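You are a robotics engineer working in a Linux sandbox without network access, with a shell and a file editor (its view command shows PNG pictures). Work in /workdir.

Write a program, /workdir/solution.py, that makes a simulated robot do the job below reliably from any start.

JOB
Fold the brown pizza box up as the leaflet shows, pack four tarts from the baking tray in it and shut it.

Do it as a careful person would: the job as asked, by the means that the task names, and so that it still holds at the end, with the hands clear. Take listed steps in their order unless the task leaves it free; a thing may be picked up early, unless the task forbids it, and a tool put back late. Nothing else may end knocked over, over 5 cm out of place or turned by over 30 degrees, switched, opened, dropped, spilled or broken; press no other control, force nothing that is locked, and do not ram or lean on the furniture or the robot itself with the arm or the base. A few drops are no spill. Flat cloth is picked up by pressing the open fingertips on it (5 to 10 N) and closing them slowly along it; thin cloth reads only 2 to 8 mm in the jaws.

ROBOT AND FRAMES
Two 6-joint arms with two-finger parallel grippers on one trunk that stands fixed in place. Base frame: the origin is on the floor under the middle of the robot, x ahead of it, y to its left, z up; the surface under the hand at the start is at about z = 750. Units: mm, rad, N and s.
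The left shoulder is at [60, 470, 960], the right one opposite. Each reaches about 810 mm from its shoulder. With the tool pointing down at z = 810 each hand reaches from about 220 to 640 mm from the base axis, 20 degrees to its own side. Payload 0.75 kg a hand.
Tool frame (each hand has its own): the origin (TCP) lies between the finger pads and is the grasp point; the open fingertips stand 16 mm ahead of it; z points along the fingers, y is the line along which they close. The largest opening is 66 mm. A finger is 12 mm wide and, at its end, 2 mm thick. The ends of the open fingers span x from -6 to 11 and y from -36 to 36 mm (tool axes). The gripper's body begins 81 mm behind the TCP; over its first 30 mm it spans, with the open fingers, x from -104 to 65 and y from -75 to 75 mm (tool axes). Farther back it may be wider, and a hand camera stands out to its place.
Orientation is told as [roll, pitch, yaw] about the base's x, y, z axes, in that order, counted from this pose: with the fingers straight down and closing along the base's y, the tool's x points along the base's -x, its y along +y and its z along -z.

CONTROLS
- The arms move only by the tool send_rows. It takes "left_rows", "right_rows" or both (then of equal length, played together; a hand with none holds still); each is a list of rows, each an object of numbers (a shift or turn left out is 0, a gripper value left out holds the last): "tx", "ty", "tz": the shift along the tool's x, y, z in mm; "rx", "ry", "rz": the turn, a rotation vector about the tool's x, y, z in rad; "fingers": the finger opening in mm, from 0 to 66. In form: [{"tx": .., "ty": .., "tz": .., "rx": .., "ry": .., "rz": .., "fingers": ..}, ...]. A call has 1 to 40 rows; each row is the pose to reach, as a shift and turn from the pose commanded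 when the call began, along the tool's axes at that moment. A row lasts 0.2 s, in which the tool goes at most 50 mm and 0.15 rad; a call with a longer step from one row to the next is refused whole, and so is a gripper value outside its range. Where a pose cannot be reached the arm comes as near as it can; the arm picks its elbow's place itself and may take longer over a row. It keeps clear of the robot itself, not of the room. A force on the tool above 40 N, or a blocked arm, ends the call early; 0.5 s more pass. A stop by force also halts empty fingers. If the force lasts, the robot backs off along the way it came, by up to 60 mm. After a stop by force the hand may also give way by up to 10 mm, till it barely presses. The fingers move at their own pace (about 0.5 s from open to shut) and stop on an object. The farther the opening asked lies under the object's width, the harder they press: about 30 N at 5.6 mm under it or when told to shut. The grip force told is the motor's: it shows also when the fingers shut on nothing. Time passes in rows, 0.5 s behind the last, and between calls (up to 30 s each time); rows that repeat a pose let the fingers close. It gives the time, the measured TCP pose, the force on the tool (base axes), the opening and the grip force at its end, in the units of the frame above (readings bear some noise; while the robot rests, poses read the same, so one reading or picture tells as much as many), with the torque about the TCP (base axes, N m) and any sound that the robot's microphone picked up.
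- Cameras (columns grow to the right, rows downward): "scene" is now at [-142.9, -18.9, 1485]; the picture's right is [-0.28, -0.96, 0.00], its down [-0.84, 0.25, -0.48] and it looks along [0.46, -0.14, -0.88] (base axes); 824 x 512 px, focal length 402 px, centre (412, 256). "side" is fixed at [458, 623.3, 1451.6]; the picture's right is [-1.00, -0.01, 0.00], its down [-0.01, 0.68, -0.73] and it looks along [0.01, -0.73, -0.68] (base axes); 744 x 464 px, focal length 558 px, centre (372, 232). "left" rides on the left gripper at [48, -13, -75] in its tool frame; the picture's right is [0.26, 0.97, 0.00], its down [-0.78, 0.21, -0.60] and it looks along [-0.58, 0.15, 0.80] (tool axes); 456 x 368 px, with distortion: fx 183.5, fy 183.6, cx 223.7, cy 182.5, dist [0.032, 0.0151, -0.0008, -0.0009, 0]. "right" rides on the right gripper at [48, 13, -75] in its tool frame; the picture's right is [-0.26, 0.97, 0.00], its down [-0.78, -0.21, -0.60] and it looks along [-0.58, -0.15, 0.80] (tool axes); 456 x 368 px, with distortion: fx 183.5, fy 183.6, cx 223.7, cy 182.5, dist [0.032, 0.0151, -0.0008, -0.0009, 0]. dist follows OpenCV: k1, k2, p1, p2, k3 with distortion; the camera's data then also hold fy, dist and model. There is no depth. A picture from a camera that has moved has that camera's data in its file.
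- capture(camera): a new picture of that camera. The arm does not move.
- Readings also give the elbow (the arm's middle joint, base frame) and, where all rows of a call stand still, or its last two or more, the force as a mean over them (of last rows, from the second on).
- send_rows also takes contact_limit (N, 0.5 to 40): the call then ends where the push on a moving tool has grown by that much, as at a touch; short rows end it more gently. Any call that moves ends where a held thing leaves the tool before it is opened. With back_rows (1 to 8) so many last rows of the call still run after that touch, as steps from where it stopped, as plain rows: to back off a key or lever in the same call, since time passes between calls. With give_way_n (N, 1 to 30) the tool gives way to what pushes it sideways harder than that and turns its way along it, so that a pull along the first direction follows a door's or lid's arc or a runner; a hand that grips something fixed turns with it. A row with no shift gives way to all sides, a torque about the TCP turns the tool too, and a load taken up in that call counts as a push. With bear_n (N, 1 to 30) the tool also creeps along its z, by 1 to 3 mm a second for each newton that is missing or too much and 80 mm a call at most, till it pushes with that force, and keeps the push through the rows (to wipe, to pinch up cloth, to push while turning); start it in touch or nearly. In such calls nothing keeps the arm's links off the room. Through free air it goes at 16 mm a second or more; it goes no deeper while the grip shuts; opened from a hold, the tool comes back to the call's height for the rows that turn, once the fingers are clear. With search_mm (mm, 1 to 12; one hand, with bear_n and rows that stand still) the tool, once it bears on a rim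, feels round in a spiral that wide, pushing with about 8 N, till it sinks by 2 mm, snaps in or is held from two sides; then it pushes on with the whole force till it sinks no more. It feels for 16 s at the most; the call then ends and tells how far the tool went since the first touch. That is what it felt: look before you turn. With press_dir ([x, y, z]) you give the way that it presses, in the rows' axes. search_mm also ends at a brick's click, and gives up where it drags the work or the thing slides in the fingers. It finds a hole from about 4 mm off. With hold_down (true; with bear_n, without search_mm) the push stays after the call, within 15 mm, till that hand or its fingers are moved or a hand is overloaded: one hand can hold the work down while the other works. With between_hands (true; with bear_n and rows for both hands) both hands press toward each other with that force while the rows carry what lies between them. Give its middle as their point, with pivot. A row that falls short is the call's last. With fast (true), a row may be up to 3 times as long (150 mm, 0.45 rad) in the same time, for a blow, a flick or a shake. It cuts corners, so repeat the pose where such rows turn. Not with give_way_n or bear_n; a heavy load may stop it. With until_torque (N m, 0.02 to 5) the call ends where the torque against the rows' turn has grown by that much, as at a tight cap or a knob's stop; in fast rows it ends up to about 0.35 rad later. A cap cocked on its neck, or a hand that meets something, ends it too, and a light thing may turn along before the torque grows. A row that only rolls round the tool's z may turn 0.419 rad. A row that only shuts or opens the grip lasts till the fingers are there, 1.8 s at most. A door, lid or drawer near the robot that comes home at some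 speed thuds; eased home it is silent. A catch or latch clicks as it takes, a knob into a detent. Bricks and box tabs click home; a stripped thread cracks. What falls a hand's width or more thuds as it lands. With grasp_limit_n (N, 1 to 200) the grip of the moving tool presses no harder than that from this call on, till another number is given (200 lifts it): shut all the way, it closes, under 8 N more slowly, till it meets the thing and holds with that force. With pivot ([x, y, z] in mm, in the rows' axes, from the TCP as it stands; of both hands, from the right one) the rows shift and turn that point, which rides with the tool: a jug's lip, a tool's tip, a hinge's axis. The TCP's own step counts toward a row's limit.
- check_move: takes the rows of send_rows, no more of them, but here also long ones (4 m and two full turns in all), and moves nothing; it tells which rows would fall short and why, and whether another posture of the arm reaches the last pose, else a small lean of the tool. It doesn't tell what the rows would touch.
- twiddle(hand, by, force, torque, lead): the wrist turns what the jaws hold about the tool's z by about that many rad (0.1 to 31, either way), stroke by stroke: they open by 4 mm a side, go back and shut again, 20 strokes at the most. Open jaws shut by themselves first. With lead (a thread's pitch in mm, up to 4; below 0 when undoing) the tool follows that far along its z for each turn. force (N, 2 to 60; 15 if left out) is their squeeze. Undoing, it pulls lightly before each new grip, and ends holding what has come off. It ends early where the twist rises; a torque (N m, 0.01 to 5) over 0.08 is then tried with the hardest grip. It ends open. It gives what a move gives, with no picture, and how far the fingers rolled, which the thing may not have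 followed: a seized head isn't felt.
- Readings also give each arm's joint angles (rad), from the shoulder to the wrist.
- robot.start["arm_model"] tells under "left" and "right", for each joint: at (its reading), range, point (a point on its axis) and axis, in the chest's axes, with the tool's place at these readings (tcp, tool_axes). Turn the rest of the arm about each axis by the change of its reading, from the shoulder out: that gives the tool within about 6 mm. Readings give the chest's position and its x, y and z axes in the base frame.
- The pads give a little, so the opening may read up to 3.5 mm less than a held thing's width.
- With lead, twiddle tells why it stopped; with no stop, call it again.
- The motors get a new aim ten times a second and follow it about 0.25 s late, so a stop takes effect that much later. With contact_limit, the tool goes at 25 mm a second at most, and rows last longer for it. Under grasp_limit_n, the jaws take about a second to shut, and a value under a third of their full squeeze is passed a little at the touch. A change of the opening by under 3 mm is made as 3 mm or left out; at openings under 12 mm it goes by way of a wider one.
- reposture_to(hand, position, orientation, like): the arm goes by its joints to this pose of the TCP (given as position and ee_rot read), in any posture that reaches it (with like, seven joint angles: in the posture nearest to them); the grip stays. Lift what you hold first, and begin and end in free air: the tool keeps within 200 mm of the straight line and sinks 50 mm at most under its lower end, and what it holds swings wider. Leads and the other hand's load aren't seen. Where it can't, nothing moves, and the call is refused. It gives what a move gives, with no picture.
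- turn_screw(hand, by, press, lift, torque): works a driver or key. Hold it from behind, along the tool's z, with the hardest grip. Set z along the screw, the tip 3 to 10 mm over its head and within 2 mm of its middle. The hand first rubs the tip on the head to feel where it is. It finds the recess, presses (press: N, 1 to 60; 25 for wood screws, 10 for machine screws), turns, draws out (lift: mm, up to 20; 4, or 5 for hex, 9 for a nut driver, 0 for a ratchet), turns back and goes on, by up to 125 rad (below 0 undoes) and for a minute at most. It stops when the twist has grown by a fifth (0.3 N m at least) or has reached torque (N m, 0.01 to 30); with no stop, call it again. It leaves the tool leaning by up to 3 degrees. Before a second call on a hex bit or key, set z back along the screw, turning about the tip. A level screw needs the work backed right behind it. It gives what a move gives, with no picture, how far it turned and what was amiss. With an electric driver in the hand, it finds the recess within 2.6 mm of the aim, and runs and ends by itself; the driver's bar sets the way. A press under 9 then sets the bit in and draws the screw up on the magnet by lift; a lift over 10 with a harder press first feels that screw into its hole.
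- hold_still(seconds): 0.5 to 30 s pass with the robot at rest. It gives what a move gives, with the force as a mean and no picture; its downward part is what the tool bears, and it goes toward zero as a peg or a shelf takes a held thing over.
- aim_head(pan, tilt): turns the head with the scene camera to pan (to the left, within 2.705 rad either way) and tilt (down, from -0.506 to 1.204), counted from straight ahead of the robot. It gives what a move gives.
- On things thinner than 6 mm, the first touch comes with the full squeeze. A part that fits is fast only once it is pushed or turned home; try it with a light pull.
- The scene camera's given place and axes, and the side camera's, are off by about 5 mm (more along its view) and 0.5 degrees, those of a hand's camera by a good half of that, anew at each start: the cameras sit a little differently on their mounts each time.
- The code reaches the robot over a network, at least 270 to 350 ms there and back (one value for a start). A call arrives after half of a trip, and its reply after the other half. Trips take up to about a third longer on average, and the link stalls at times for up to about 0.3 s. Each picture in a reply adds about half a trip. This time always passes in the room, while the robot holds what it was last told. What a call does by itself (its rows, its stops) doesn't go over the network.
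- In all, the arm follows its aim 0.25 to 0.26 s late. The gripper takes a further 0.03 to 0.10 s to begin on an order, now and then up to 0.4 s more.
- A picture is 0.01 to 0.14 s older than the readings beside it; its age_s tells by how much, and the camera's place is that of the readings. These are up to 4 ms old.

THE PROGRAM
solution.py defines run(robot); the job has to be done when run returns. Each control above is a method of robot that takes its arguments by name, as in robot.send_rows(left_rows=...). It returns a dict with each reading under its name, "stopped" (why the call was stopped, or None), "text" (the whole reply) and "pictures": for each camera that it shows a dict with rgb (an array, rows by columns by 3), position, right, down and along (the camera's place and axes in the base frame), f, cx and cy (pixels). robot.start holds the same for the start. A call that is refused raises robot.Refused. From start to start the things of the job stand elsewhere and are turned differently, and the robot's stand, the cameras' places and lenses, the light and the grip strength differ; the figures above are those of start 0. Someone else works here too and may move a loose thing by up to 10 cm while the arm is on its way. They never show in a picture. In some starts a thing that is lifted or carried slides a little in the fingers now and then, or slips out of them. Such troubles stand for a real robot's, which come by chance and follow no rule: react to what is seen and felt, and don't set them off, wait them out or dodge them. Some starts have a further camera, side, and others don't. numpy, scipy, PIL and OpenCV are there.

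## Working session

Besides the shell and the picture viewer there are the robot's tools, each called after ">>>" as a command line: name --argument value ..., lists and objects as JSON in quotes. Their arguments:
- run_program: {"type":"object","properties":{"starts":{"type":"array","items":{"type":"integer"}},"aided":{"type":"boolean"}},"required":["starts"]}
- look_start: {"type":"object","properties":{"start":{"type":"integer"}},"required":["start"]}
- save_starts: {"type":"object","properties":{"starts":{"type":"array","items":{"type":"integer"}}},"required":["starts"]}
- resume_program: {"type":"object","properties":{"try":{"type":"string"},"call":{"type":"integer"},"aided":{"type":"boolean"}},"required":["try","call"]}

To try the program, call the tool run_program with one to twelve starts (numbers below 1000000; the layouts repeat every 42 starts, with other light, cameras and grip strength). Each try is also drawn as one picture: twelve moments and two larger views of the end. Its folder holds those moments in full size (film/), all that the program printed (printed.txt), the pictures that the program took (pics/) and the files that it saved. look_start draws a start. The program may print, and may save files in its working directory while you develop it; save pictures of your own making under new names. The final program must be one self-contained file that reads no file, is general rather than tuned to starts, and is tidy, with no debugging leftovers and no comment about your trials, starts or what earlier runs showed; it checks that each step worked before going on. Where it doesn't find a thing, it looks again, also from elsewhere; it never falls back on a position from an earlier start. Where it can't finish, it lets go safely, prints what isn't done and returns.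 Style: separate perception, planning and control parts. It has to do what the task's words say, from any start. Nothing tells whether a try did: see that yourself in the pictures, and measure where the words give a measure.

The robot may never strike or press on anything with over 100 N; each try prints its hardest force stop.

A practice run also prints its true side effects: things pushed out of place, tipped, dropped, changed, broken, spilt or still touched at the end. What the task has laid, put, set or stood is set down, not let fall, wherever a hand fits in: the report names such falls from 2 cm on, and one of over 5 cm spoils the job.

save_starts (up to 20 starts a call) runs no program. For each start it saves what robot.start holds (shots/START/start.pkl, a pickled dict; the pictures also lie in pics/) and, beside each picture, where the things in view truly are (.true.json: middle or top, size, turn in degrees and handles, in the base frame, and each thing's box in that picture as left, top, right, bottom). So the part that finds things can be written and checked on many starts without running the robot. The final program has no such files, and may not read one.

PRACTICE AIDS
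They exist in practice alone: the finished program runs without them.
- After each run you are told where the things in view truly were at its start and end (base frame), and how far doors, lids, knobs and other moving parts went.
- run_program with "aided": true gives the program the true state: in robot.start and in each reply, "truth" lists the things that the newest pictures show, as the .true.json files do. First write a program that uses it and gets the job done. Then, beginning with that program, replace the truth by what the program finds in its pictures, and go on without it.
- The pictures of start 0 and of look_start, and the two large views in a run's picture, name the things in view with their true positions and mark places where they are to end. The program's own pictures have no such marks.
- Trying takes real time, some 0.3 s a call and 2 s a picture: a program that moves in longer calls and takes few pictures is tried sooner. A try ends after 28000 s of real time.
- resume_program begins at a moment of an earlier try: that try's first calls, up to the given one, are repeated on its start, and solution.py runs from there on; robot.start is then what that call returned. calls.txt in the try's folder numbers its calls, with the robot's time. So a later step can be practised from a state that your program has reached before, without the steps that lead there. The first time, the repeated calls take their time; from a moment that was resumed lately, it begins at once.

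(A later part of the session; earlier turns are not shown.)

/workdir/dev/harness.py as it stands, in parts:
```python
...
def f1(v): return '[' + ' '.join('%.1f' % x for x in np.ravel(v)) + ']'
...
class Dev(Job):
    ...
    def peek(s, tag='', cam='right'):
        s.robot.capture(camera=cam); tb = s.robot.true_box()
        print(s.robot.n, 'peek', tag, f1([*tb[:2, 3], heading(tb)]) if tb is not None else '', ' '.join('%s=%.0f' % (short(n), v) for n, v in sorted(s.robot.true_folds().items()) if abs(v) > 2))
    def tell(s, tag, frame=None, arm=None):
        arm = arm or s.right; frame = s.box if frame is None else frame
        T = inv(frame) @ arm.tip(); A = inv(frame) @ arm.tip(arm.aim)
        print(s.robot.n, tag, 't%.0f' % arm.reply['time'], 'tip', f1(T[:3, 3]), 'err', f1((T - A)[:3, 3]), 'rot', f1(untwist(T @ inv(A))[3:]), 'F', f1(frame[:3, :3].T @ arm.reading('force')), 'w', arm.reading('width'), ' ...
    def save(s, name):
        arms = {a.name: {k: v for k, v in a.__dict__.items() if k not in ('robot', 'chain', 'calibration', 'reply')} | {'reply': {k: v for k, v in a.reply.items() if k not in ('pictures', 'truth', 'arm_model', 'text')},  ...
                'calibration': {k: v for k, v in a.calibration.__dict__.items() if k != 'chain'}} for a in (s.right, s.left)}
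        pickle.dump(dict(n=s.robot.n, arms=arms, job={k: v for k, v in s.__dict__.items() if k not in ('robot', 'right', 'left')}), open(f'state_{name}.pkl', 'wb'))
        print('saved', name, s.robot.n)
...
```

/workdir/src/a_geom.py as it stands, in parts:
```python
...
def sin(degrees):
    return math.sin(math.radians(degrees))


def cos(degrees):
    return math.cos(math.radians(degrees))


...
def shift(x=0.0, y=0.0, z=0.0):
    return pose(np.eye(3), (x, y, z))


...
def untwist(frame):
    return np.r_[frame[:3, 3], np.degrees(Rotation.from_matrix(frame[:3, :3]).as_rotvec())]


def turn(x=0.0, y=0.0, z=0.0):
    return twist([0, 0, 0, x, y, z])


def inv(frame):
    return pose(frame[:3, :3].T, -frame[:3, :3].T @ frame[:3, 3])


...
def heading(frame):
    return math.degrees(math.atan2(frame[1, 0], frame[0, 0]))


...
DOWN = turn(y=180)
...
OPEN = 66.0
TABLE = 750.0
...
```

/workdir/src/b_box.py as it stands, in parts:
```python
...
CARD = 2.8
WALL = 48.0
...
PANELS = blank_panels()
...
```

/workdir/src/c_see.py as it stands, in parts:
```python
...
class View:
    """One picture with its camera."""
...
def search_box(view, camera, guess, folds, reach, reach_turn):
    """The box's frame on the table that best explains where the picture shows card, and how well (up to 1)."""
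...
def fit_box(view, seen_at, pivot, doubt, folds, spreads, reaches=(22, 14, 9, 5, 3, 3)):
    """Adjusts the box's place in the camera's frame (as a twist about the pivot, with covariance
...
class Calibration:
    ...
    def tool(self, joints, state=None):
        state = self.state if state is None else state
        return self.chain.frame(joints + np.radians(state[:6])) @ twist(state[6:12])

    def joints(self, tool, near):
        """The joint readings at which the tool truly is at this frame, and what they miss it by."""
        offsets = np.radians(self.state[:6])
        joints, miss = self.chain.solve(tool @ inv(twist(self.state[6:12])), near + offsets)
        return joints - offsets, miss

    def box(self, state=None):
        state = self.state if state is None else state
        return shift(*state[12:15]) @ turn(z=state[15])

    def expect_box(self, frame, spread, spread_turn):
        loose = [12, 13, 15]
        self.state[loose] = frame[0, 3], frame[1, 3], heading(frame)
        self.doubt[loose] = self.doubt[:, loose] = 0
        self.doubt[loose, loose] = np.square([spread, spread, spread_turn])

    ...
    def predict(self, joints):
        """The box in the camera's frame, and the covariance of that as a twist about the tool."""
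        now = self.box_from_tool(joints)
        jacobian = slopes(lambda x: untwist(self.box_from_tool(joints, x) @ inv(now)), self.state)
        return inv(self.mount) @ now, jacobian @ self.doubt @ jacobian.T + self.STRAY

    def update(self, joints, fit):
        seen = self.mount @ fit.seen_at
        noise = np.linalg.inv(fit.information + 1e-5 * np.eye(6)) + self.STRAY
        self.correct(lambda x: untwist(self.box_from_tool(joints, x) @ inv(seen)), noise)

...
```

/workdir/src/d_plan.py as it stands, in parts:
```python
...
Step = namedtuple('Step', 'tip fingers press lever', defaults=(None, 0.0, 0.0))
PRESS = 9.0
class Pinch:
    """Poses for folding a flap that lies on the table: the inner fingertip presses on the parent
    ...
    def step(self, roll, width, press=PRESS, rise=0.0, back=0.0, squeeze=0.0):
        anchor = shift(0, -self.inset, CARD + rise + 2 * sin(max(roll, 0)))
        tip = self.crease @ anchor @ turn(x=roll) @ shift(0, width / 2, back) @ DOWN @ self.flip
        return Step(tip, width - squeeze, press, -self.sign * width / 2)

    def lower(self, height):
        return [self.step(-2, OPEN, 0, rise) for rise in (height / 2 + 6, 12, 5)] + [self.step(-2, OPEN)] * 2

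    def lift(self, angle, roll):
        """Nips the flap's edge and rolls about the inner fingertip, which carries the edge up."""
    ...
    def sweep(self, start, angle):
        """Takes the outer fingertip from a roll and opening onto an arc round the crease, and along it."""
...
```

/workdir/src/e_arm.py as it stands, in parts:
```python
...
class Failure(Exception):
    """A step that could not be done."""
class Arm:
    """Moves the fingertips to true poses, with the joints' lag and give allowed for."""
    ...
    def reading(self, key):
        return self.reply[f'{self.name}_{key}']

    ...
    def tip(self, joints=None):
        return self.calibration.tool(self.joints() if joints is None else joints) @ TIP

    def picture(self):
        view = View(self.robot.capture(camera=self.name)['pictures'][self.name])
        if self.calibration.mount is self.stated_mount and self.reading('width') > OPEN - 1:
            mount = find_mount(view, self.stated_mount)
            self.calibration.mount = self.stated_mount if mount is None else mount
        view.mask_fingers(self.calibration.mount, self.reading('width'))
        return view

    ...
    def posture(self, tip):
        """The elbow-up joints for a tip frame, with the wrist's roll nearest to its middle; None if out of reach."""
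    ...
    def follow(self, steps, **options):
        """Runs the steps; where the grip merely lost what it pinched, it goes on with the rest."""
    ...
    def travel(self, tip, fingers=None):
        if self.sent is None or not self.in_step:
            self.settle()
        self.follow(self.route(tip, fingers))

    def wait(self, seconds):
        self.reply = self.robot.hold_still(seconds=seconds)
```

```bash
cd /workdir && cat dev/harness.py dev/x1.py dev/build.py dev/dry.py dev/off.py
```

```text
import pickle, base64, time
NAMES = {'right side': 'near side', 'left side': 'far side', 'right front ear': 'near front ear', 'left front ear': 'far front ear',
         'right back ear': 'near back ear', 'left back ear': 'far back ear', 'front wall': 'front', 'wall top': 'top', 'inner wall': 'inner',
         'back wall': 'back', 'lid': 'lid', 'lid flap': 'flap', 'right lid wing': 'near wing', 'left lid wing': 'far wing'}
def f1(v): return '[' + ' '.join('%.1f' % x for x in np.ravel(v)) + ']'
def short(n): return ''.join(w[0] for w in n.split()) if ' ' in n else n
class Spy:
    def __init__(s, robot, n):
        s.robot, s.n, s.start, s.truth, s.log, s.Refused = robot, n, robot.start, robot.start.get('truth', []), [], robot.Refused
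    def __getattr__(s, name):
        f = getattr(s.robot, name)
        def call(**k):
            r = f(**k); s.n += 1
            if r.get('truth') and r.get('pictures'): s.truth = r['truth']
            s.last = r
            for line in r['text'].split('\n'):
                if 'sound' in line or 'click' in line or 'thud' in line: print('   HEARD', s.n, line)
            return r
        return call
    def true_folds(s):
        return {NAMES.get(t['name'][16:], t['name']): t['now'] for t in s.truth if 'now' in t}
    def true_box(s):
        b = [t for t in s.truth if t['name'] == 'brown pizza box']
        return shift(b[0]['centre'][0], b[0]['centre'][1], 750) @ turn(z=b[0]['yaw'] - 180) if b else None
LOOKS, MOVES = [], []
class Dev(Job):
    def look(s, *a, **k):
        arm = k.get('arm') or s.right
        before = dict(box=s.box, folds=dict(s.folds), spreads=dict(s.spreads), cal=pickle.dumps(arm.calibration.__dict__ | {'chain': None}), a=a, k={x: y for x, y in k.items() if x != 'arm'}, joints=arm.joints(), arm=arm.name)
        t = time.time()
        try:
            fit = Job.look(s, *a, **k)
        finally:
            LOOKS.append(dict(before, n=s.robot.n, pic=s.robot.last['pictures'].get(arm.name), truth=s.robot.true_folds(), tbox=s.robot.true_box(), after=(s.box, dict(s.folds))))
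        tf = s.robot.true_folds(); tb = s.robot.true_box()
        names = [n for n in PANELS if abs(s.folds.get(n, 0)) > 2 or abs(tf.get(n, 0)) > 2]
        print(s.robot.n, 'look %d/%d' % (fit.matched, fit.missed), 'box', f1([*s.box[:3, 3], heading(s.box)]), 'tilt', f1(np.degrees(s.box[:2, 2])), 'true', f1([*tb[:2, 3], heading(tb)]) if tb is not None else '',
              ' '.join('%s=%.0f(%s)' % (short(n), s.folds.get(n, 0), '%.0f' % tf[n] if n in tf else '?') for n in names))
        if k.get('cheat', CHEAT):
            for n in tf:
                if abs(tf[n] - s.folds.get(n, 0)) > 6: s.folds[n] = tf[n]; s.spreads[n] = 3.0; print('   cheat', n)
        return fit
    def peek(s, tag='', cam='right'):
        s.robot.capture(camera=cam); tb = s.robot.true_box()
        print(s.robot.n, 'peek', tag, f1([*tb[:2, 3], heading(tb)]) if tb is not None else '', ' '.join('%s=%.0f' % (short(n), v) for n, v in sorted(s.robot.true_folds().items()) if abs(v) > 2))
    def tell(s, tag, frame=None, arm=None):
        arm = arm or s.right; frame = s.box if frame is None else frame
        T = inv(frame) @ arm.tip(); A = inv(frame) @ arm.tip(arm.aim)
        print(s.robot.n, tag, 't%.0f' % arm.reply['time'], 'tip', f1(T[:3, 3]), 'err', f1((T - A)[:3, 3]), 'rot', f1(untwist(T @ inv(A))[3:]), 'F', f1(frame[:3, :3].T @ arm.reading('force')), 'w', arm.reading('width'), 'g', arm.reading('grasp_force'))
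    def save(s, name):
        arms = {a.name: {k: v for k, v in a.__dict__.items() if k not in ('robot', 'chain', 'calibration', 'reply')} | {'reply': {k: v for k, v in a.reply.items() if k not in ('pictures', 'truth', 'arm_model', 'text')}, 'chain': a.chain.__dict__,
                'calibration': {k: v for k, v in a.calibration.__dict__.items() if k != 'chain'}} for a in (s.right, s.left)}
        pickle.dump(dict(n=s.robot.n, arms=arms, job={k: v for k, v in s.__dict__.items() if k not in ('robot', 'right', 'left')}), open(f'state_{name}.pkl', 'wb'))
        print('saved', name, s.robot.n)
CHEAT = True
_send = Arm.send
def send(s, rows, options):
    out = _send(s, rows, options)
    MOVES.append(dict(n=s.robot.n, arm=s.name, sent=s.sent, joints=s.joints(), aim=s.aim, way=s.way, ok=s.in_step, left=len(out), force=s.reading('force'), torque=s.reading('ft_torque')))
    return out
Arm.send = send
def run(robot):
    if STATE:
        st = pickle.loads(base64.b64decode(STATE)); spy = Spy(robot, st['n'])
        job = Dev.__new__(Dev); job.__dict__.update(st['job']); job.robot = spy
        for name, d in st['arms'].items():
            a = Arm.__new__(Arm); a.__dict__.update(d); a.robot = spy
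            a.chain = Chain.__new__(Chain); a.chain.__dict__.update(d['chain'])
            a.calibration = Calibration.__new__(Calibration); a.calibration.__dict__.update(d['calibration'], chain=a.chain)
            setattr(job, name, a)
    else:
        job = Dev(Spy(robot, 0))
    t = time.time()
    try:
        exp(job)
    except Failure as e:
        print('FAILURE', e)
    finally:
        job.save('end'); pickle.dump(dict(looks=LOOKS, moves=MOVES), open('log.pkl', 'wb')); print('real %.0f s' % (time.time() - t))
def crease_frame(j, name):
    p = PANELS[name]
    return j.box @ shift(*p.crease) @ turn(z=math.degrees(math.atan2(p.axis[1], p.axis[0])))
def exp(j):
    R = j.right
    j.box = j.robot.true_box() @ shift(5, -4) @ turn(z=2)
    R.travel(j.box @ shift(-30, -90, 150) @ DOWN, OPEN); j.tell('view')
    j.look(spread=15); print('mount', f1(R.calibration.mount[:3, 3] - R.stated_mount[:3, 3]))
    j.drag(shift(410, -280, 750))
    for T in (shift(-40, 0, 90) @ turn(z=-70) @ turn(x=30), shift(0, 60, 90) @ turn(x=35), shift(-60, -20, 80) @ turn(z=90) @ turn(x=35)):
        R.travel(j.box @ T @ DOWN, OPEN); j.tell('cal'); j.look(spread=0)
    print('cal', f1(R.calibration.state), f1(np.sqrt(np.diag(R.calibration.doubt))))
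    j.save('cal')
    for name, flipped, hold in (('near side', 0, 0), ('far side', 1, 6)):
        guesses = ({},)
        for k in range(4):
            a = j.folds.get(name, 0)
            P = lambda: Pinch(crease_frame(j, name), 48, flipped, min(40, OPEN - 48 * cos(a) - 1.4 * sin(a) - 6))
            R.travel(P().step(-2, OPEN, 0, j.HOVER).tip, OPEN)
            j.look(guesses); a = j.folds.get(name, 0)
            if a > 72 or k == 3: break
            p = P()
            R.follow(p.lower(j.HOVER)); j.tell('down', p.crease)
            steps = p.lift(a, 45) if a < 50 else [p.step(10, 60)]
            R.follow(steps); j.tell('lift', p.crease); j.peek()
            roll, w = (45, steps[-1].fingers + 3) if a < 50 else (10, 60)
            if a > 15:
                steps = p.sweep((roll, w), 145); R.follow(steps + steps[-1:]); j.tell('sweep', p.crease); j.peek()
                roll, w = 35, 12
                if hold: R.wait(hold)
            R.follow([p.step(roll, w + 4, 3), p.step(roll - 5, (w + OPEN) / 2, 0, 3), p.step(roll - 12, OPEN, 0, 10), p.step(roll - 19, OPEN, 0, 35), p.step(roll - 26, OPEN, 0, 60)])
            guesses = [{name: x} for x in ((10, 30) if a <= 15 else (35, 55, 75))]
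        j.save(name[:-5])
"""build.py [exp.py [run checkpoint]]: joins src into solution.py, with an experiment and a saved state if given."""
import sys, glob, base64, pickle, py_compile, time
parts = sorted(glob.glob('/workdir/src/*.py'))
text = ''.join(open(p).read() for p in parts)
if len(sys.argv) > 1:
    state = 'None'
    if len(sys.argv) > 2:
        d = glob.glob(f'/workdir/runs/{sys.argv[2]}*')[0]
        blob = open(f'{d}/state_{sys.argv[3]}.pkl', 'rb').read()
        state = repr(base64.b64encode(blob)); print('resume', d.split('/')[-1], 'call', pickle.loads(blob)['n'])
    text += f'\nSTATE = {state}\n' + open('/workdir/dev/harness.py').read() + open(sys.argv[1]).read()
open('/workdir/solution.py', 'w').write(text)
py_compile.compile('/workdir/solution.py', doraise=True); print(time.strftime('%H:%M'))
"""Dry run of solution.py against a kinematic stand-in (no pictures) to catch slips of the pen."""
import pickle, sys, numpy as np
g = {}; exec(open('/workdir/solution.py').read(), g); G = type('G', (), g)
st = pickle.load(open('/workdir/shots/%s/start.pkl' % (sys.argv[1] if len(sys.argv) > 1 else 0), 'rb'))
import json, glob
truth = [t for f in glob.glob('/workdir/shots/%s/pics/*.true.json' % (sys.argv[1] if len(sys.argv) > 1 else 0)) for t in json.load(open(f))['things']]
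class Fake:
    class Refused(Exception): pass
    def __init__(s):
        s.start = dict(st, truth=truth); s.t = 0; s.r = dict(s.start)
        s.K = {h: g['Chain'](st['arm_model'][h], np.array(st['chest position'])) for h in ('left', 'right')}
        s.q = {h: s.K[h].zero.copy() for h in s.K}; s.cmd = {h: s.K[h].tool for h in s.K}; s.w = {h: 66. for h in s.K}
        if g.get('STATE'):
            for h, d in pickle.loads(g['base64'].b64decode(g['STATE']))['arms'].items():
                s.K[h].__dict__.update(d['chain']); s.q[h] = d['aim']; s.cmd[h] = d['sent'] if d['sent'] is not None else s.K[h].tool
    def reply(s):
        r = dict(s.r, stopped=None, text='', time=s.t)
        for h in s.K:
            T = s.cmd[h]; r[h + '_position'] = T[:3, 3]; r[h + '_ee_rot'] = g['Rotation'].from_matrix((T @ g['DOWN'])[:3, :3]).as_euler('xyz')
            r[h + '_joint angles'] = np.insert(s.q[h], 2, 0); r[h + '_width'] = s.w[h]
        return r
    def go(s, h, T):
        s.cmd[h] = T; s.q[h], miss = s.K[h].solve(T, s.q[h]); lo, hi = s.K[h].limits.T
        if miss > 1 or (s.q[h] < lo).any() or (s.q[h] > hi).any(): print('   !! out of reach', h, np.round(s.q[h], 2), miss)
    def reposture_to(s, hand, position, orientation):
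        s.go(hand, g['pose'](g['Rotation'].from_euler('xyz', orientation).as_matrix() @ g['DOWN'][:3, :3], position)); s.t += 1.5; return s.reply()
    def send_rows(s, **k):
        for h in s.K:
            rows = k.get(h + '_rows'); A = s.cmd[h]; L = A
            for row in rows or []:
                T = A @ g['twist']([row['tx'], row['ty'], row['tz'], *np.degrees([row['rx'], row['ry'], row['rz']])])
                d = g['untwist'](g['inv'](L) @ T); assert np.linalg.norm(d[:3]) <= 50 and np.linalg.norm(d[3:]) <= 8.59, d
                assert 0 <= row.get('fingers', 0) <= 66, row
                s.go(h, T); L = T; s.w[h] = row.get('fingers', s.w[h]); s.t += .2
        s.t += .9; return s.reply()
    def capture(s, camera): s.t += .4; return s.reply()
    def hold_still(s, seconds): s.t += seconds; return s.reply()
    def aim_head(s, **k): return s.reply()
def look(s, guesses=({},), *a, **k):
    s.robot.capture(camera='right'); s.folds.update(list(guesses)[-1]); return g['Fit'](0, 0, 0, 0, 99, 0)
g['Job'].look = look; g['CHEAT'] = False
import os; os.chdir('/tmp'); f = Fake(); g['run'](f); print('sim time', f.t)
"""Offline tools: the program's parts with the logs of a run."""
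import pickle, glob, sys, json
from PIL import Image
for _p in sorted(glob.glob('/workdir/src/*.py')): exec(compile(open(_p).read(), _p, 'exec'))
def f1(v): return '[' + ' '.join('%.1f' % x for x in np.ravel(v)) + ']'
def short(n): return ''.join(w[0] for w in n.split()) if ' ' in n else n
def load(run):
    d = glob.glob(f'/workdir/runs/{run}*')[0]
    log = pickle.load(open(d + '/log.pkl', 'rb')); st = pickle.load(open(d + '/state_end.pkl', 'rb')); chains = {}
    for h, a in st['arms'].items():
        chains[h] = Chain.__new__(Chain); chains[h].__dict__.update(a['chain'])
    return log, chains
def calib(L, chains):
    c = Calibration.__new__(Calibration); c.__dict__.update(pickle.loads(L['cal'])); c.chain = chains[L['arm']]; return c
def overlay(view, seen_at, folds, k=1.5, tag=''):
    im = cv2.resize(view.image.clip(0, 255).astype(np.uint8), None, fx=k, fy=k, interpolation=cv2.INTER_CUBIC)
    o = box_outline(view, seen_at, folds)
    if len(o.panels):
        off, found = find_edges(view, o.pixels, o.normals, 3, card_to_ground)
        for u, f, d in zip(o.pixels, found, off): cv2.circle(im, tuple(np.int32(np.round(((u + .5) * k - .5) * 4))), 6, (0, 255, 0) if f and abs(d) < 1.5 else (255, 0, 0), -1, cv2.LINE_AA, 2)
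    cv2.putText(im, tag, (3, 14), 0, .5, (255, 255, 0)); return im
def sheet(ims, cols=3):
    ims = ims + [ims[0] * 0] * (-len(ims) % cols)
    Image.fromarray(np.vstack([np.hstack(ims[i:i + cols]) for i in range(0, len(ims), cols)])).save('/workdir/v/m.png')
def show(run, ns=None, k=1.3, cols=3):
    log, chains = load(run); ims = []
    for L in log['looks']:
        if ns and L['n'] not in ns: continue
        c = calib(L, chains); nxt = [M for M in log['looks'] if M['n'] > L['n'] and M['arm'] == L['arm']]
        if nxt: c = calib(nxt[0], chains)
        ims.append(overlay(View(L['pic']), inv(c.tool(L['joints']) @ c.mount) @ L['after'][0], L['after'][1], k, str(L['n'])))
    sheet(ims, cols)
def shot(s):
    st = pickle.load(open(f'/workdir/shots/{s}/start.pkl', 'rb')); th = {}
    for f in glob.glob(f'/workdir/shots/{s}/pics/*.true.json'):
        for t in json.load(open(f))['things']:
            if t['name'] == 'tart': th.setdefault('tarts', set()).add(tuple(t['centre']))
            else: th[t['name']] = t
    b = th['brown pizza box']
    return st, th, shift(b['centre'][0], b['centre'][1], 750) @ turn(z=b['yaw'] - 180)
```

```bash
cd /workdir && cat runs/011_start0/printed.txt; cat runs/011_start7/printed.txt; ls runs/011_start0 runs/011_start0/pics | head -60; ls start0 start0/pics
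```

```text
2 view t3 tip [-29.9 -91.4 149.6] err [0.1 -1.4 -0.4] rot [-0.1 0.0 0.1] F [-0.5 0.5 1.5] w 66.0 g 0.0
3 look 99/17 box [436.0 -152.2 750.6 -23.3] tilt [0.2 -0.1] true [438.0 -149.0 -24.0] 
mount [0.4 0.7 1.9]
5 look 56/61 box [438.8 -153.0 750.2 -23.5] tilt [0.1 -0.0] true [438.0 -149.0 -24.0] 
FAILURE the box is not where it was expected
saved end 8
real 12 s
2 view t3 tip [-28.3 -91.3 146.0] err [1.7 -1.3 -4.0] rot [-0.2 0.0 -0.4] F [-0.3 0.3 1.2] w 66.0 g 0.0
3 look 108/26 box [449.5 -152.7 750.3 -36.0] tilt [-0.0 0.0] true [450.0 -150.0 -37.0] 
mount [-3.6 3.8 -2.0]
5 look 55/75 box [449.6 -153.1 750.2 -36.0] tilt [0.1 -0.0] true [450.0 -150.0 -37.0] 
FAILURE the box is not where it was expected
saved end 8
real 15 s
runs/011_start0:
calls.txt
film
film.png
log.pkl
pics
printed.txt
solution.py
state_end.pkl

runs/011_start0/pics:
000_left.json
000_left.png
000_right.json
000_right.png
000_scene.json
000_scene.png
000_side.json
000_side.png
003_right.json
003_right.png
006_right.json
006_right.png
010_right.json
010_right.png
start0:
pics

start0/pics:
000_left.json
000_left.png
000_right.json
000_right.png
000_scene.json
000_scene.png
000_side.json
000_side.png
```

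View /workdir/start0/pics/000_scene.png

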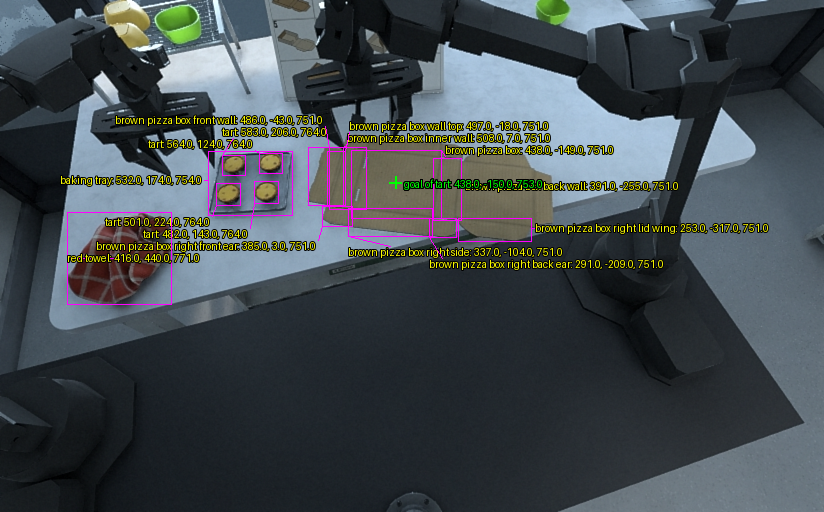

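View /workdir/start0/pics/000_side.png

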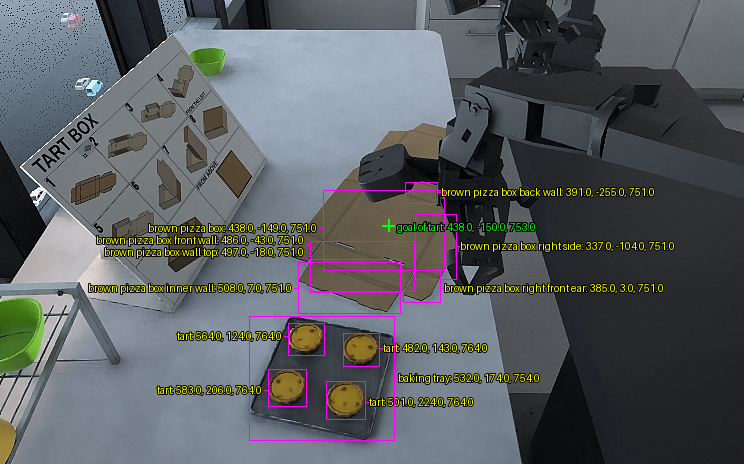

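```bash
cd /workdir && cat > src/f_job.py <<'EOF'


# ==========================================================================
# Control: the job
# ==========================================================================

class Job:
    HOVER = 70.0

    def __init__(self, robot):
        self.robot = robot
        self.right, self.left = Arm(robot, 'right'), Arm(robot, 'left')
        self.box = None
        self.folds = {}
        self.spreads = {}

    # ---- keeping track of the box ----

    def find_box(self):
        view = View(self.robot.start['pictures']['scene'])
        self.box, score = search_box(view, view.frame, shift(420, -240, TABLE), self.folds, 200, 49)
        if score < 0.45:
            raise Failure('the box was not found')

    def match(self, arm, view, box, guesses, spread, spread_turn):
        """The best fit of the box to a hand's picture, starting from this frame; None if it is poor."""
        calibration = arm.calibration
        if spread:
            calibration.expect_box(box, spread, spread_turn)
        seen_at, doubt = calibration.predict(arm.joints())
        fits = [fit_box(view, seen_at, inv(calibration.mount), doubt, {**self.folds, **guess},
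                        {**self.spreads, **{name: 12.0 for name in guess}}) for guess in guesses]
        fit = max(filter(None, fits), key=lambda f: f.matched - f.missed, default=None)
        return fit if fit and fit.matched >= max(25, 1.3 * fit.missed) else None

    def look(self, guesses=({},), spread=8.0, spread_turn=3.0, arm=None):
        """Measures the box from where the hand is, trying each guess of the changed folds."""
        arm = arm or self.right
        for attempt in range(2):
            view = arm.picture()
            camera = arm.calibration.tool(arm.joints()) @ arm.calibration.mount
            fit = self.match(arm, view, self.box, guesses, spread, spread_turn)
            if fit is None:
                found, _ = search_box(view, camera, self.level_box(), {**self.folds, **guesses[-1]}, 126, 35)
                fit = self.match(arm, view, found, guesses, 10, 4)
            if fit:
                break
            if attempt:
                raise Failure('the box is not where it was expected')
            arm.travel(self.level_box() @ shift(-20, -130, 190) @ turn(z=90) @ DOWN, OPEN)
        arm.calibration.update(arm.joints(), fit)
        self.box = arm.calibration.tool(arm.joints()) @ arm.calibration.mount @ fit.seen_at
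        self.folds = fit.folds
        self.spreads = {name: max(value, 1.5) for name, value in fit.spreads.items()}
        return fit

    def level_box(self):
        return shift(*self.box[:3, 3]) @ turn(z=heading(self.box))

    def hover(self, place, guesses=({},), **spreads):
        """Goes to a tip frame given in the box frame and looks, again if the box has moved."""
        for _ in range(3):
            self.right.travel(self.box @ place, OPEN)
            fit = self.look(guesses, **spreads)
            guesses, spreads = ({},), {}
            off = untwist(inv(self.box @ place) @ self.right.tip())
            if np.linalg.norm(off[:3]) < 25 and np.linalg.norm(off[3:]) < 10:
                break
        return fit

    def survey(self):
        """Views of the blank at rest from several sides, which calibrate the arm."""
        views = [shift(0, -130, 140) @ turn(z=90), shift(-130, -150, 110) @ turn(x=30),
                 shift(-30, -40, 140) @ turn(z=-70) @ turn(x=30), shift(-70, -60, 90) @ turn(z=90) @ turn(x=35)]
        spread = 20
        for place in views:
            if self.right.posture(self.box @ place @ DOWN) is not None:
                self.right.travel(self.box @ place @ DOWN, OPEN)
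                self.look(spread=spread)
                spread = 0

    # ---- moving the box ----

    def drag(self, way):
        """Slides the flat blank with both fingertips pressed on its floor."""
        grip = shift(-30, -20, CARD) @ turn(z=90) @ DOWN
        self.hover(shift(z=self.HOVER) @ grip)
        start = self.level_box()
        steps = [Step(start @ shift(z=rise) @ grip) for rise in (40, 15, 5)]
        count = int(np.linalg.norm(way) / 12) + 1
        for share in [0, 0] + list(np.arange(1, count + 1) / count) + [1, 1]:
            steps.append(Step(shift(*way * share) @ start @ grip, OPEN, PRESS))
        steps += [Step(shift(*way, rise) @ start @ grip) for rise in (5, 30, 70, 110, 110)]
        self.right.follow(steps)
        self.box = shift(*way * 0.85) @ start
        self.look(spread=15, spread_turn=6)

    def carry(self, goal):
        """Slides and turns the box by its raised near side."""
        self.hover(shift(z=self.HOVER) @ face_grip('near side', self.folds, 80))
        start = self.level_box()
        grip = face_grip('near side', self.folds, 80)
        self.right.follow([Step(start @ shift(z=rise) @ grip, OPEN) for rise in (40, 15, 0, 0)] +
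                          [Step(start @ grip, 0.0)] * 2)
        if not 0.0 < self.right.reading('width') < 8:
            print('   grip?', self.right.reading('width'))
        angle = heading(inv(start) @ goal)
        count = int(max(np.linalg.norm((goal - start)[:2, 3]) / 15, abs(angle) / 4)) + 1
        for share in np.arange(1, count + 1) / count:
            self.box = shift(*(goal - start)[:2, 3] * share) @ start @ turn(z=angle * share)
            steps = [] if share * count < 1.5 else steps
            steps.append(Step(self.box @ grip))
        steps += [Step(self.box @ grip), Step(self.box @ grip, 30.0)]
        self.right.follow(steps + [Step(self.box @ shift(z=rise) @ grip, OPEN) for rise in (5, 30, 70, 70)])
        self.look([{'near side': self.folds['near side']}], spread=10, spread_turn=6)

    # ---- folding ----

    def raise_side(self, name, flipped, hold=6):
        guesses = ({},)
        for attempt in range(5):
            self.hover(self.side_pinch(name, flipped).step(-2, OPEN, 0, self.HOVER).tip, guesses)
            angle = self.folds.get(name, 0.0)
            if angle > 72:
                return
            pinch = self.side_pinch(name, flipped)
            steps = pinch.lower(self.HOVER)
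            roll, width = 10, 60
            if angle < 50:
                steps += pinch.lift(angle, 45)
                roll, width = 45, steps[-1].fingers + 3
            if angle > 15:
                steps += pinch.sweep((roll, width), 145)
                roll, width = 35, 12
            self.right.follow(placed(self.box, steps + steps[-1:]))
            self.tell('swept', self.box @ pinch.crease); self.peek()
            if angle > 15:
                self.right.wait(hold)
            self.right.follow(placed(self.box, pinch.release(roll, width)))
            guesses = [{name: rest} for rest in ((10, 30) if angle <= 15 else (35, 55, 75))]
        raise Failure(f'the {name} does not stay up')

    def side_pinch(self, name, flipped):
        angle = self.folds.get(name, 0.0)
        return Pinch(crease_frame(name), WALL, flipped, min(40, OPEN - WALL * cos(angle) - 1.4 * sin(angle) - 6))
EOF
cat >> src/d_plan.py <<'EOF'

    def release(self, roll, width):
        return [self.step(roll, width + 4, 3), self.step(roll - 5, (width + OPEN) / 2, 0, 3),
                self.step(roll - 12, OPEN, 0, 10), self.step(roll - 19, OPEN, 0, 35), self.step(roll - 26, OPEN, 0, 60)]


def placed(frame, steps):
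    return [step._replace(tip=frame @ step.tip) for step in steps]


def crease_frame(name):
    """A panel's crease in the flat blank's coordinates, with y toward the panel."""
    panel = PANELS[name]
    return shift(*panel.crease) @ turn(z=math.degrees(math.atan2(panel.axis[1], panel.axis[0])))


def face_grip(name, folds, angle, depth=16.0):
    """The tip frame that holds a wall by its faces from above when the wall stands at this angle."""
    return crease_frame(name) @ shift(z=CARD / 2) @ turn(x=angle - 90) @ shift(z=WALL - depth) @ DOWN
EOF
cat > dev/x1.py <<'EOF'
def exp(j):
    R = j.right
    j.find_box(); print('found', f1([*j.box[:2, 3], heading(j.box)]))
    j.survey(); print('mount', f1(R.calibration.mount[:3, 3] - R.stated_mount[:3, 3]))
    print('cal', f1(R.calibration.state), f1(np.sqrt(np.diag(R.calibration.doubt))))
    for _ in range(2):
        away = j.box[:2, 3] - R.chain.shoulder[:2]
        if np.linalg.norm(away) < 480: break
        j.drag(np.array([0, math.sqrt(max(460 ** 2 - away[0] ** 2, 150 ** 2)) - away[1]]) * 1.1)
    j.save('cal')
    j.raise_side('near side', 0); j.save('near')
    x = np.clip(j.box[0, 3], 390, 430)
    j.carry(shift(x, -280 - (x - 390), 750)); j.save('moved')
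    j.raise_side('far side', 1); j.save('sides')
EOF
sed -i 's/^def look(s, guesses=({},), \*a, \*\*k):/def look(s, guesses=({},), *a, **k):/' dev/dry.py
python3 dev/build.py dev/x1.py && for s in 0 7 2; do python3 dev/dry.py $s | grep -v -e peek -e 'look' | tail -8; done
```

```text
17:55
   grip? 0.0
saved moved 31
34 swept t69 tip [0.8 -1.9 12.2] err [0.8 -8.9 -11.0] rot [-1.7 -0.2 0.2] F [-0.4 -0.1 -0.3] w 50.72932861830944 g 0.1
39 swept t80 tip [1.0 -22.1 -1.9] err [1.0 -9.1 -10.4] rot [-1.7 -0.2 0.1] F [-0.4 -0.1 -0.3] w 12.835125681999296 g 0.1
saved sides 44
saved end 44
real 1 s
sim time 91.00000000000038
   grip? 0.0
saved moved 29
32 swept t63 tip [0.8 -1.9 12.2] err [0.8 -8.9 -11.0] rot [-1.7 -0.2 0.1] F [0.2 0.1 -0.1] w 50.72932861830944 g 0.1
37 swept t74 tip [1.0 -22.1 -1.9] err [1.0 -9.1 -10.4] rot [-1.7 -0.2 0.1] F [0.2 0.1 -0.1] w 12.835125681999296 g 0.1
saved sides 42
saved end 42
real 1 s
sim time 84.90000000000033
   grip? 0.0
saved moved 27
30 swept t63 tip [1.9 -1.0 13.4] err [1.9 -8.0 -9.8] rot [-1.5 -0.4 0.1] F [-0.3 0.0 0.4] w 50.72932861830944 g 0.0
35 swept t74 tip [2.1 -21.1 -0.7] err [2.1 -8.1 -9.2] rot [-1.5 -0.4 0.1] F [-0.3 0.0 0.4] w 12.835125681999296 g 0.0
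saved sides 40
saved end 40
real 1 s
sim time 84.00000000000031
```

>>> run_program --starts '[0,2]' --aided true

```text
start 0: the program ran to its end; ended at 136 s after 66 calls; force stops 0; side effects: none; picture: runs/012_start0/film.png
truly, at the start (base frame, mm): brown pizza box middle [438.0, -149.0, 751.0], turned 156.0 degrees; tart middle [501.0, 224.0, 764.0], turned 87.0 degrees; brown pizza box inside top [438.0, -150.0, 753.0], turned 156.0 degrees; tart middle [564.0, 124.0, 764.0], turned 37.0 degrees; tart middle [583.0, 206.0, 764.0], turned 137.0 degrees; tart middle [482.0, 143.0, 764.0], turned -13.0 degrees; baking tray middle [532.0, 174.0, 754.0], turned -13.0 degrees; brown pizza box right front ear middle [385.0, 3.0, 751.0], turned to -0.0 degrees (shut 90.0, open 0.0); brown pizza box right side middle [337.0, -104.0, 751.0], turned to 0.0 degrees (shut 90.0, open 0.0); red towel middle [416.0, 440.0, 771.0], its own corners [[446.0, 491.0, 751.0], [460.0, 377.0, 751.0], [414.0, 402.0, 787.0], [389.0, 546.0, 751.0]], 27% lying open; brown pizza box right back ear middle [291.0, -209.0, 751.0], turned to 0.0 degrees (shut 90.0, open 0.0); brown pizza box inner wall middle [508.0, 7.0, 751.0], turned to 0.0 degrees (shut 90.0, open 0.0); brown pizza box wall top middle [497.0, -18.0, 751.0], turned to -0.0 degrees (shut 90.0, open 0.0); brown pizza box front wall middle [486.0, -43.0, 751.0], turned to -0.0 degrees (shut 90.0, open 0.0); brown pizza box back wall middle [391.0, -255.0, 751.0], turned to -0.0 degrees (shut 90.0, open 0.0); brown pizza box right lid wing middle [253.0, -317.0, 751.0], turned to 0.0 degrees (shut 90.0, open 0.0)
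truly, at the end (base frame, mm): brown pizza box middle [403.0, -313.0, 751.0], turned -180.0 degrees; tart middle [501.0, 224.0, 764.0], turned 87.0 degrees; brown pizza box inside top [403.0, -315.0, 753.0], turned -180.0 degrees; tart middle [564.0, 124.0, 764.0], turned 37.0 degrees; tart middle [583.0, 206.0, 764.0], turned 137.0 degrees; tart middle [482.0, 143.0, 764.0], turned -13.0 degrees; brown pizza box left side middle [514.0, -313.0, 752.0], turned to 0.1 degrees (shut 90.0, open 0.0); brown pizza box left front ear middle [513.0, -195.0, 752.0], turned to 0.5 degrees (shut 90.0, open 0.0); brown pizza box left back ear middle [514.0, -428.0, 752.0], turned to 0.6 degrees (shut 90.0, open 0.0); brown pizza box front wall middle [403.0, -198.0, 752.0], turned to 0.3 degrees (shut 90.0, open 0.0); brown pizza box back wall middle [404.0, -429.0, 751.0], turned to -0.0 degrees (shut 90.0, open 0.0); brown pizza box wall top middle [402.0, -170.0, 752.0], turned to -0.0 degrees (shut 90.0, open 0.0); brown pizza box right side middle [309.0, -314.0, 774.0], turned to 71.3 degrees (shut 90.0, open 0.0); brown pizza box inner wall middle [402.0, -143.0, 752.0], turned to -0.1 degrees (shut 90.0, open 0.0); brown pizza box right front ear middle [308.0, -196.0, 774.0], turned to 0.0 degrees (shut 90.0, open 0.0); brown pizza box right back ear middle [310.0, -429.0, 774.0], turned to 0.2 degrees (shut 90.0, open 0.0)
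truly, parts that move: brown pizza box right front ear turns from 90 (shut) to 0 (open) degrees: -0 at the start, -0 to -0 on the way, 0 at the end; brown pizza box right side turns from 90 (shut) to 0 (open) degrees: 0 at the start, 0 to 123.7 on the way, 71.3 at the end; brown pizza box right back ear turns from 90 (shut) to 0 (open) degrees: 0 at the start, 0 to 0.2 on the way, 0.2 at the end; brown pizza box inner wall turns from 90 (shut) to 0 (open) degrees: 0 at the start, -0.1 to 0 on the way, -0.1 at the end; brown pizza box wall top turns from 90 (shut) to 0 (open) degrees: -0 at the start, -0.1 to -0 on the way, -0 at the end; brown pizza box front wall turns from 90 (shut) to 0 (open) degrees: -0 at the start, -0 to 0.4 on the way, 0.3 at the end; brown pizza box back wall turns from 90 (shut) to 0 (open) degrees: -0 at the start, -0 to 0.2 on the way, -0 at the end; brown pizza box right lid wing turns from 90 (shut) to 0 (open) degrees: 0 at the start, 0 to 0.1 on the way, 0.1 at the end
 tilt [-0.0 -0.1] true [439.0 -216.0 -23.0] 
saved cal 13
15 look 94/1 box [449.0 -222.2 750.7 -23.7] tilt [-0.0 0.0] true [439.0 -216.0 -23.0] 
16 swept t36 tip [-1.2 8.6 21.9] err [-1.2 1.6 -1.3] rot [0.4 0.5 0.0] F [-6.1 4.5 14.8] w 51.6 g 0.1
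17 peek  [440.0 -214.0 -23.0] 
20 look 96/1 box [452.8 -221.5 750.2 -23.4] tilt [0.0 -0.0] true [443.0 -214.0 -23.0] 
21 swept t45 tip [-0.1 10.4 22.2] err [-0.1 3.6 -0.9] rot [0.4 0.4 0.2] F [-5.2 3.8 14.9] w 49.8 g 0.0
22 peek  [444.0 -213.0 -23.0] ns=8
25 look 94/0 box [458.0 -221.1 750.0 -23.7] tilt [0.0 -0.0] true [448.0 -214.0 -23.0] ns=8(8)
26 swept t54 tip [0.2 9.9 22.2] err [0.2 3.9 -0.2] rot [0.1 0.2 0.8] F [-5.6 4.5 16.1] w 48.6 g 4.5
27 peek  [451.0 -212.0 -23.0] ns=61
30 look 91/1 box [465.0 -221.2 750.2 -24.5] tilt [0.0 -0.0] true [456.0 -214.0 -24.0] ns=31(29)
31 swept t66 tip [1.1 -7.1 8.9] err [1.1 6.1 0.4] rot [0.7 0.4 0.7] F [-4.9 6.1 17.0] w 12.3 g 0.2
32 peek  [457.0 -212.0 -24.0] ns=124
36 look 113/12 box [477.4 -222.0 750.6 -25.9] tilt [-0.1 -0.0] true [471.0 -215.0 -24.0] ns=76(72)
saved near 36
38 look 95/9 box [478.0 -222.1 750.5 -25.0] tilt [0.0 0.0] true [471.0 -215.0 -24.0] ns=76(72)
41 look 95/9 box [429.5 -317.0 750.5 -0.5] tilt [-0.0 0.1] true [423.0 -309.0 1.0] ns=76(72)
saved moved 41
43 look 77/1 box [430.5 -314.8 750.4 -0.1] tilt [-0.0 0.0] true [423.0 -309.0 1.0] ns=76(72)
44 swept t95 tip [0.6 5.3 20.2] err [0.6 -1.6 -3.0] rot [-0.7 0.1 -0.3] F [-0.1 0.7 10.8] w 48.6 g 0.0
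45 peek  [420.0 -310.0 0.0] ns=72
48 look 75/0 box [427.0 -316.5 750.5 -0.1] tilt [0.0 0.0] true [419.0 -311.0 1.0] ns=76(72)
49 swept t105 tip [1.1 4.7 20.6] err [1.1 -2.2 -2.5] rot [-0.3 -0.3 0.1] F [0.4 0.9 13.3] w 49.5 g 0.1
50 peek  [416.0 -311.0 0.0] ns=72
53 look 74/0 box [422.7 -317.1 750.4 -0.4] tilt [0.0 0.0] true [415.0 -311.0 0.0] ns=76(72)
54 swept t114 tip [1.3 5.2 20.7] err [1.3 -1.7 -2.4] rot [-0.5 0.1 0.0] F [-0.2 0.1 12.9] w 49.5 g 0.0
55 peek  [412.0 -312.0 0.0] ns=72
58 look 74/0 box [418.1 -317.8 750.4 -0.5] tilt [0.0 0.0] true [411.0 -312.0 0.0] ns=76(72) fs=2(0)
59 swept t124 tip [2.4 6.1 20.4] err [2.4 -0.7 -2.6] rot [-0.5 0.1 -0.4] F [2.1 -1.6 14.3] w 48.9 g 0.1
60 peek  [408.0 -312.0 0.0] ns=71
63 look 75/1 box [414.3 -318.0 750.4 -0.3] tilt [-0.0 0.0] true [407.0 -312.0 0.0] ns=76(71)
64 swept t134 tip [0.6 4.6 19.5] err [0.6 -2.3 -3.6] rot [-0.8 -0.2 0.1] F [1.3 -3.1 15.2] w 48.6 g 0.0
65 peek  [403.0 -313.0 0.0] ns=71
FAILURE the far side does not stay up
saved end 66
real 105 s

start 2: the program ran to its end; ended at 62 s after 30 calls; force stops 1, the hardest at 40 N; side effects: tart box is still touched; picture: runs/012_start2/film.png
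truly, at the start (base frame, mm): brown pizza box middle [375.0, -146.0, 751.0], turned 164.0 degrees; tart middle [459.0, 284.0, 764.0], turned 160.0 degrees; brown pizza box inside top [374.0, -148.0, 753.0], turned 164.0 degrees; tart middle [390.0, 187.0, 764.0], turned 10.0 degrees; tart middle [376.0, 270.0, 764.0], turned 110.0 degrees; tart middle [473.0, 201.0, 764.0], turned 60.0 degrees; brown pizza box right side middle [268.0, -115.0, 751.0], turned to 0.0 degrees (shut 90.0, open 0.0); brown pizza box front wall middle [407.0, -35.0, 751.0], turned to -0.0 degrees (shut 90.0, open 0.0); brown pizza box right front ear middle [301.0, -2.0, 751.0], turned to -0.0 degrees (shut 90.0, open 0.0); brown pizza box wall top middle [415.0, -9.0, 751.0], turned to -0.0 degrees (shut 90.0, open 0.0); brown pizza box inner wall middle [422.0, 17.0, 751.0], turned to 0.0 degrees (shut 90.0, open 0.0); brown pizza box back wall middle [342.0, -257.0, 751.0], turned to -0.0 degrees (shut 90.0, open 0.0); brown pizza box left side middle [481.0, -177.0, 751.0], turned to 0.0 degrees (shut 90.0, open 0.0); brown pizza box right back ear middle [236.0, -226.0, 751.0], turned to 0.0 degrees (shut 90.0, open 0.0); brown pizza box left front ear middle [514.0, -64.0, 751.0], turned to -0.0 degrees (shut 90.0, open 0.0); baking tray middle [424.0, 236.0, 754.0], turned 10.0 degrees
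truly, at the end (base frame, mm): brown pizza box middle [400.0, -279.0, 751.0], turned -180.0 degrees; tart middle [459.0, 284.0, 764.0], turned 160.0 degrees; brown pizza box inside top [400.0, -280.0, 753.0], turned -180.0 degrees; tart middle [390.0, 187.0, 764.0], turned 10.0 degrees; tart middle [376.0, 270.0, 764.0], turned 110.0 degrees; tart middle [473.0, 201.0, 764.0], turned 60.0 degrees; brown pizza box left side middle [510.0, -278.0, 752.0], turned to 0.7 degrees (shut 90.0, open 0.0); brown pizza box left front ear middle [509.0, -160.0, 752.0], turned to 0.4 degrees (shut 90.0, open 0.0); brown pizza box left back ear middle [511.0, -393.0, 752.0], turned to 0.5 degrees (shut 90.0, open 0.0); brown pizza box front wall middle [399.0, -163.0, 752.0], turned to 0.4 degrees (shut 90.0, open 0.0); brown pizza box back wall middle [401.0, -394.0, 751.0], turned to 0.0 degrees (shut 90.0, open 0.0); brown pizza box wall top middle [399.0, -135.0, 752.0], turned to -0.0 degrees (shut 90.0, open 0.0); brown pizza box inner wall middle [398.0, -108.0, 752.0], turned to -0.0 degrees (shut 90.0, open 0.0); brown pizza box right side middle [304.0, -279.0, 774.0], turned to 67.2 degrees (shut 90.0, open 0.0); brown pizza box right front ear middle [303.0, -162.0, 774.0], turned to -0.0 degrees (shut 90.0, open 0.0); brown pizza box left lid wing middle [502.0, -507.0, 751.0], turned to 0.0 degrees (shut 90.0, open 0.0)
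truly, parts that move: brown pizza box right side turns from 90 (shut) to 0 (open) degrees: 0 at the start, 0 to 118.3 on the way, 67.2 at the end; brown pizza box front wall turns from 90 (shut) to 0 (open) degrees: -0 at the start, -0 to 0.5 on the way, 0.4 at the end; brown pizza box right front ear turns from 90 (shut) to 0 (open) degrees: -0 at the start, -0 to -0 on the way, -0 at the end; brown pizza box wall top turns from 90 (shut) to 0 (open) degrees: -0 at the start, -0.1 to -0 on the way, -0 at the end; brown pizza box inner wall turns from 90 (shut) to 0 (open) degrees: 0 at the start, 0 to 0 on the way, -0 at the end; brown pizza box back wall turns from 90 (shut) to 0 (open) degrees: -0 at the start, -0 to 0.1 on the way, 0 at the end; brown pizza box left side turns from 90 (shut) to 0 (open) degrees: 0 at the start, 0 to 0.7 on the way, 0.7 at the end; brown pizza box right back ear turns from 90 (shut) to 0 (open) degrees: 0 at the start, 0 to 0.1 on the way, 0.1 at the end
found [386.0 -146.0 -16.0]
3 look 145/18 box [376.7 -147.8 750.3 -17.7] tilt [0.0 -0.0] true [375.0 -146.0 -16.0] 
5 look 173/17 box [374.5 -149.5 750.4 -16.7] tilt [0.1 -0.0] true [375.0 -146.0 -16.0] 
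7 look 106/6 box [375.4 -150.1 750.4 -17.0] tilt [0.0 -0.0] true [375.0 -146.0 -16.0] 
mount [-0.2 2.7 -0.7]
cal [0.3 0.0 0.1 -2.2 -0.1 -1.3 1.8 1.3 1.1 -0.0 0.1 -0.6 375.2 -149.9 750.2 -16.9] [0.4 0.4 0.7 0.4 0.6 1.7 2.0 1.3 1.8 0.3 0.5 1.7 3.1 3.8 1.4 0.7]
saved cal 7
9 look 95/1 box [375.3 -150.4 749.8 -16.7] tilt [0.1 -0.0] true [375.0 -146.0 -16.0] 
10 swept t22 tip [-1.7 8.4 22.6] err [-1.7 1.4 -0.7] rot [0.4 0.5 0.1] F [-5.9 3.6 15.7] w 49.1 g 0.1
11 peek  [374.0 -145.0 -16.0] ns=21
14 look 92/2 box [377.7 -148.8 750.2 -16.9] tilt [-0.0 -0.0] true [377.0 -144.0 -16.0] ns=21(21)
   STOP stopped in row 25 (right hand): the held thing left the tool; the commanded pose is now th
16 swept t34 tip [1.7 -11.1 8.7] err [1.7 -0.3 0.7] rot [-0.9 -0.2 0.0] F [-3.1 2.8 7.1] w 10.1 g 0.9
17 peek  [390.0 -144.0 -17.0] ns=116
22 look 120/10 box [398.0 -150.3 751.1 -18.3] tilt [-0.2 -0.0] true [403.0 -145.0 -18.0] ns=73(67)
saved near 22
24 look 102/14 box [396.6 -150.5 750.9 -18.4] tilt [-0.1 0.0] true [403.0 -145.0 -18.0] ns=72(67)
27 look 112/7 box [399.7 -284.3 749.8 -0.2] tilt [0.1 -0.1] true [402.0 -278.0 0.0] ns=67(67)
saved moved 27
29 look 75/1 box [400.0 -281.9 750.1 -0.3] tilt [-0.0 0.0] true [402.0 -278.0 0.0] ns=67(67)
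   STOP stopped in row 7 (right hand): the force on the tool passed its limit at 40 N (the reading
FAILURE the right arm was stopped in row 7 (right hand): the force on the tool passed its limit at 40 N (the readings are from after the stop); the commanded pose is now the measured one
saved end 30
real 50 s
```

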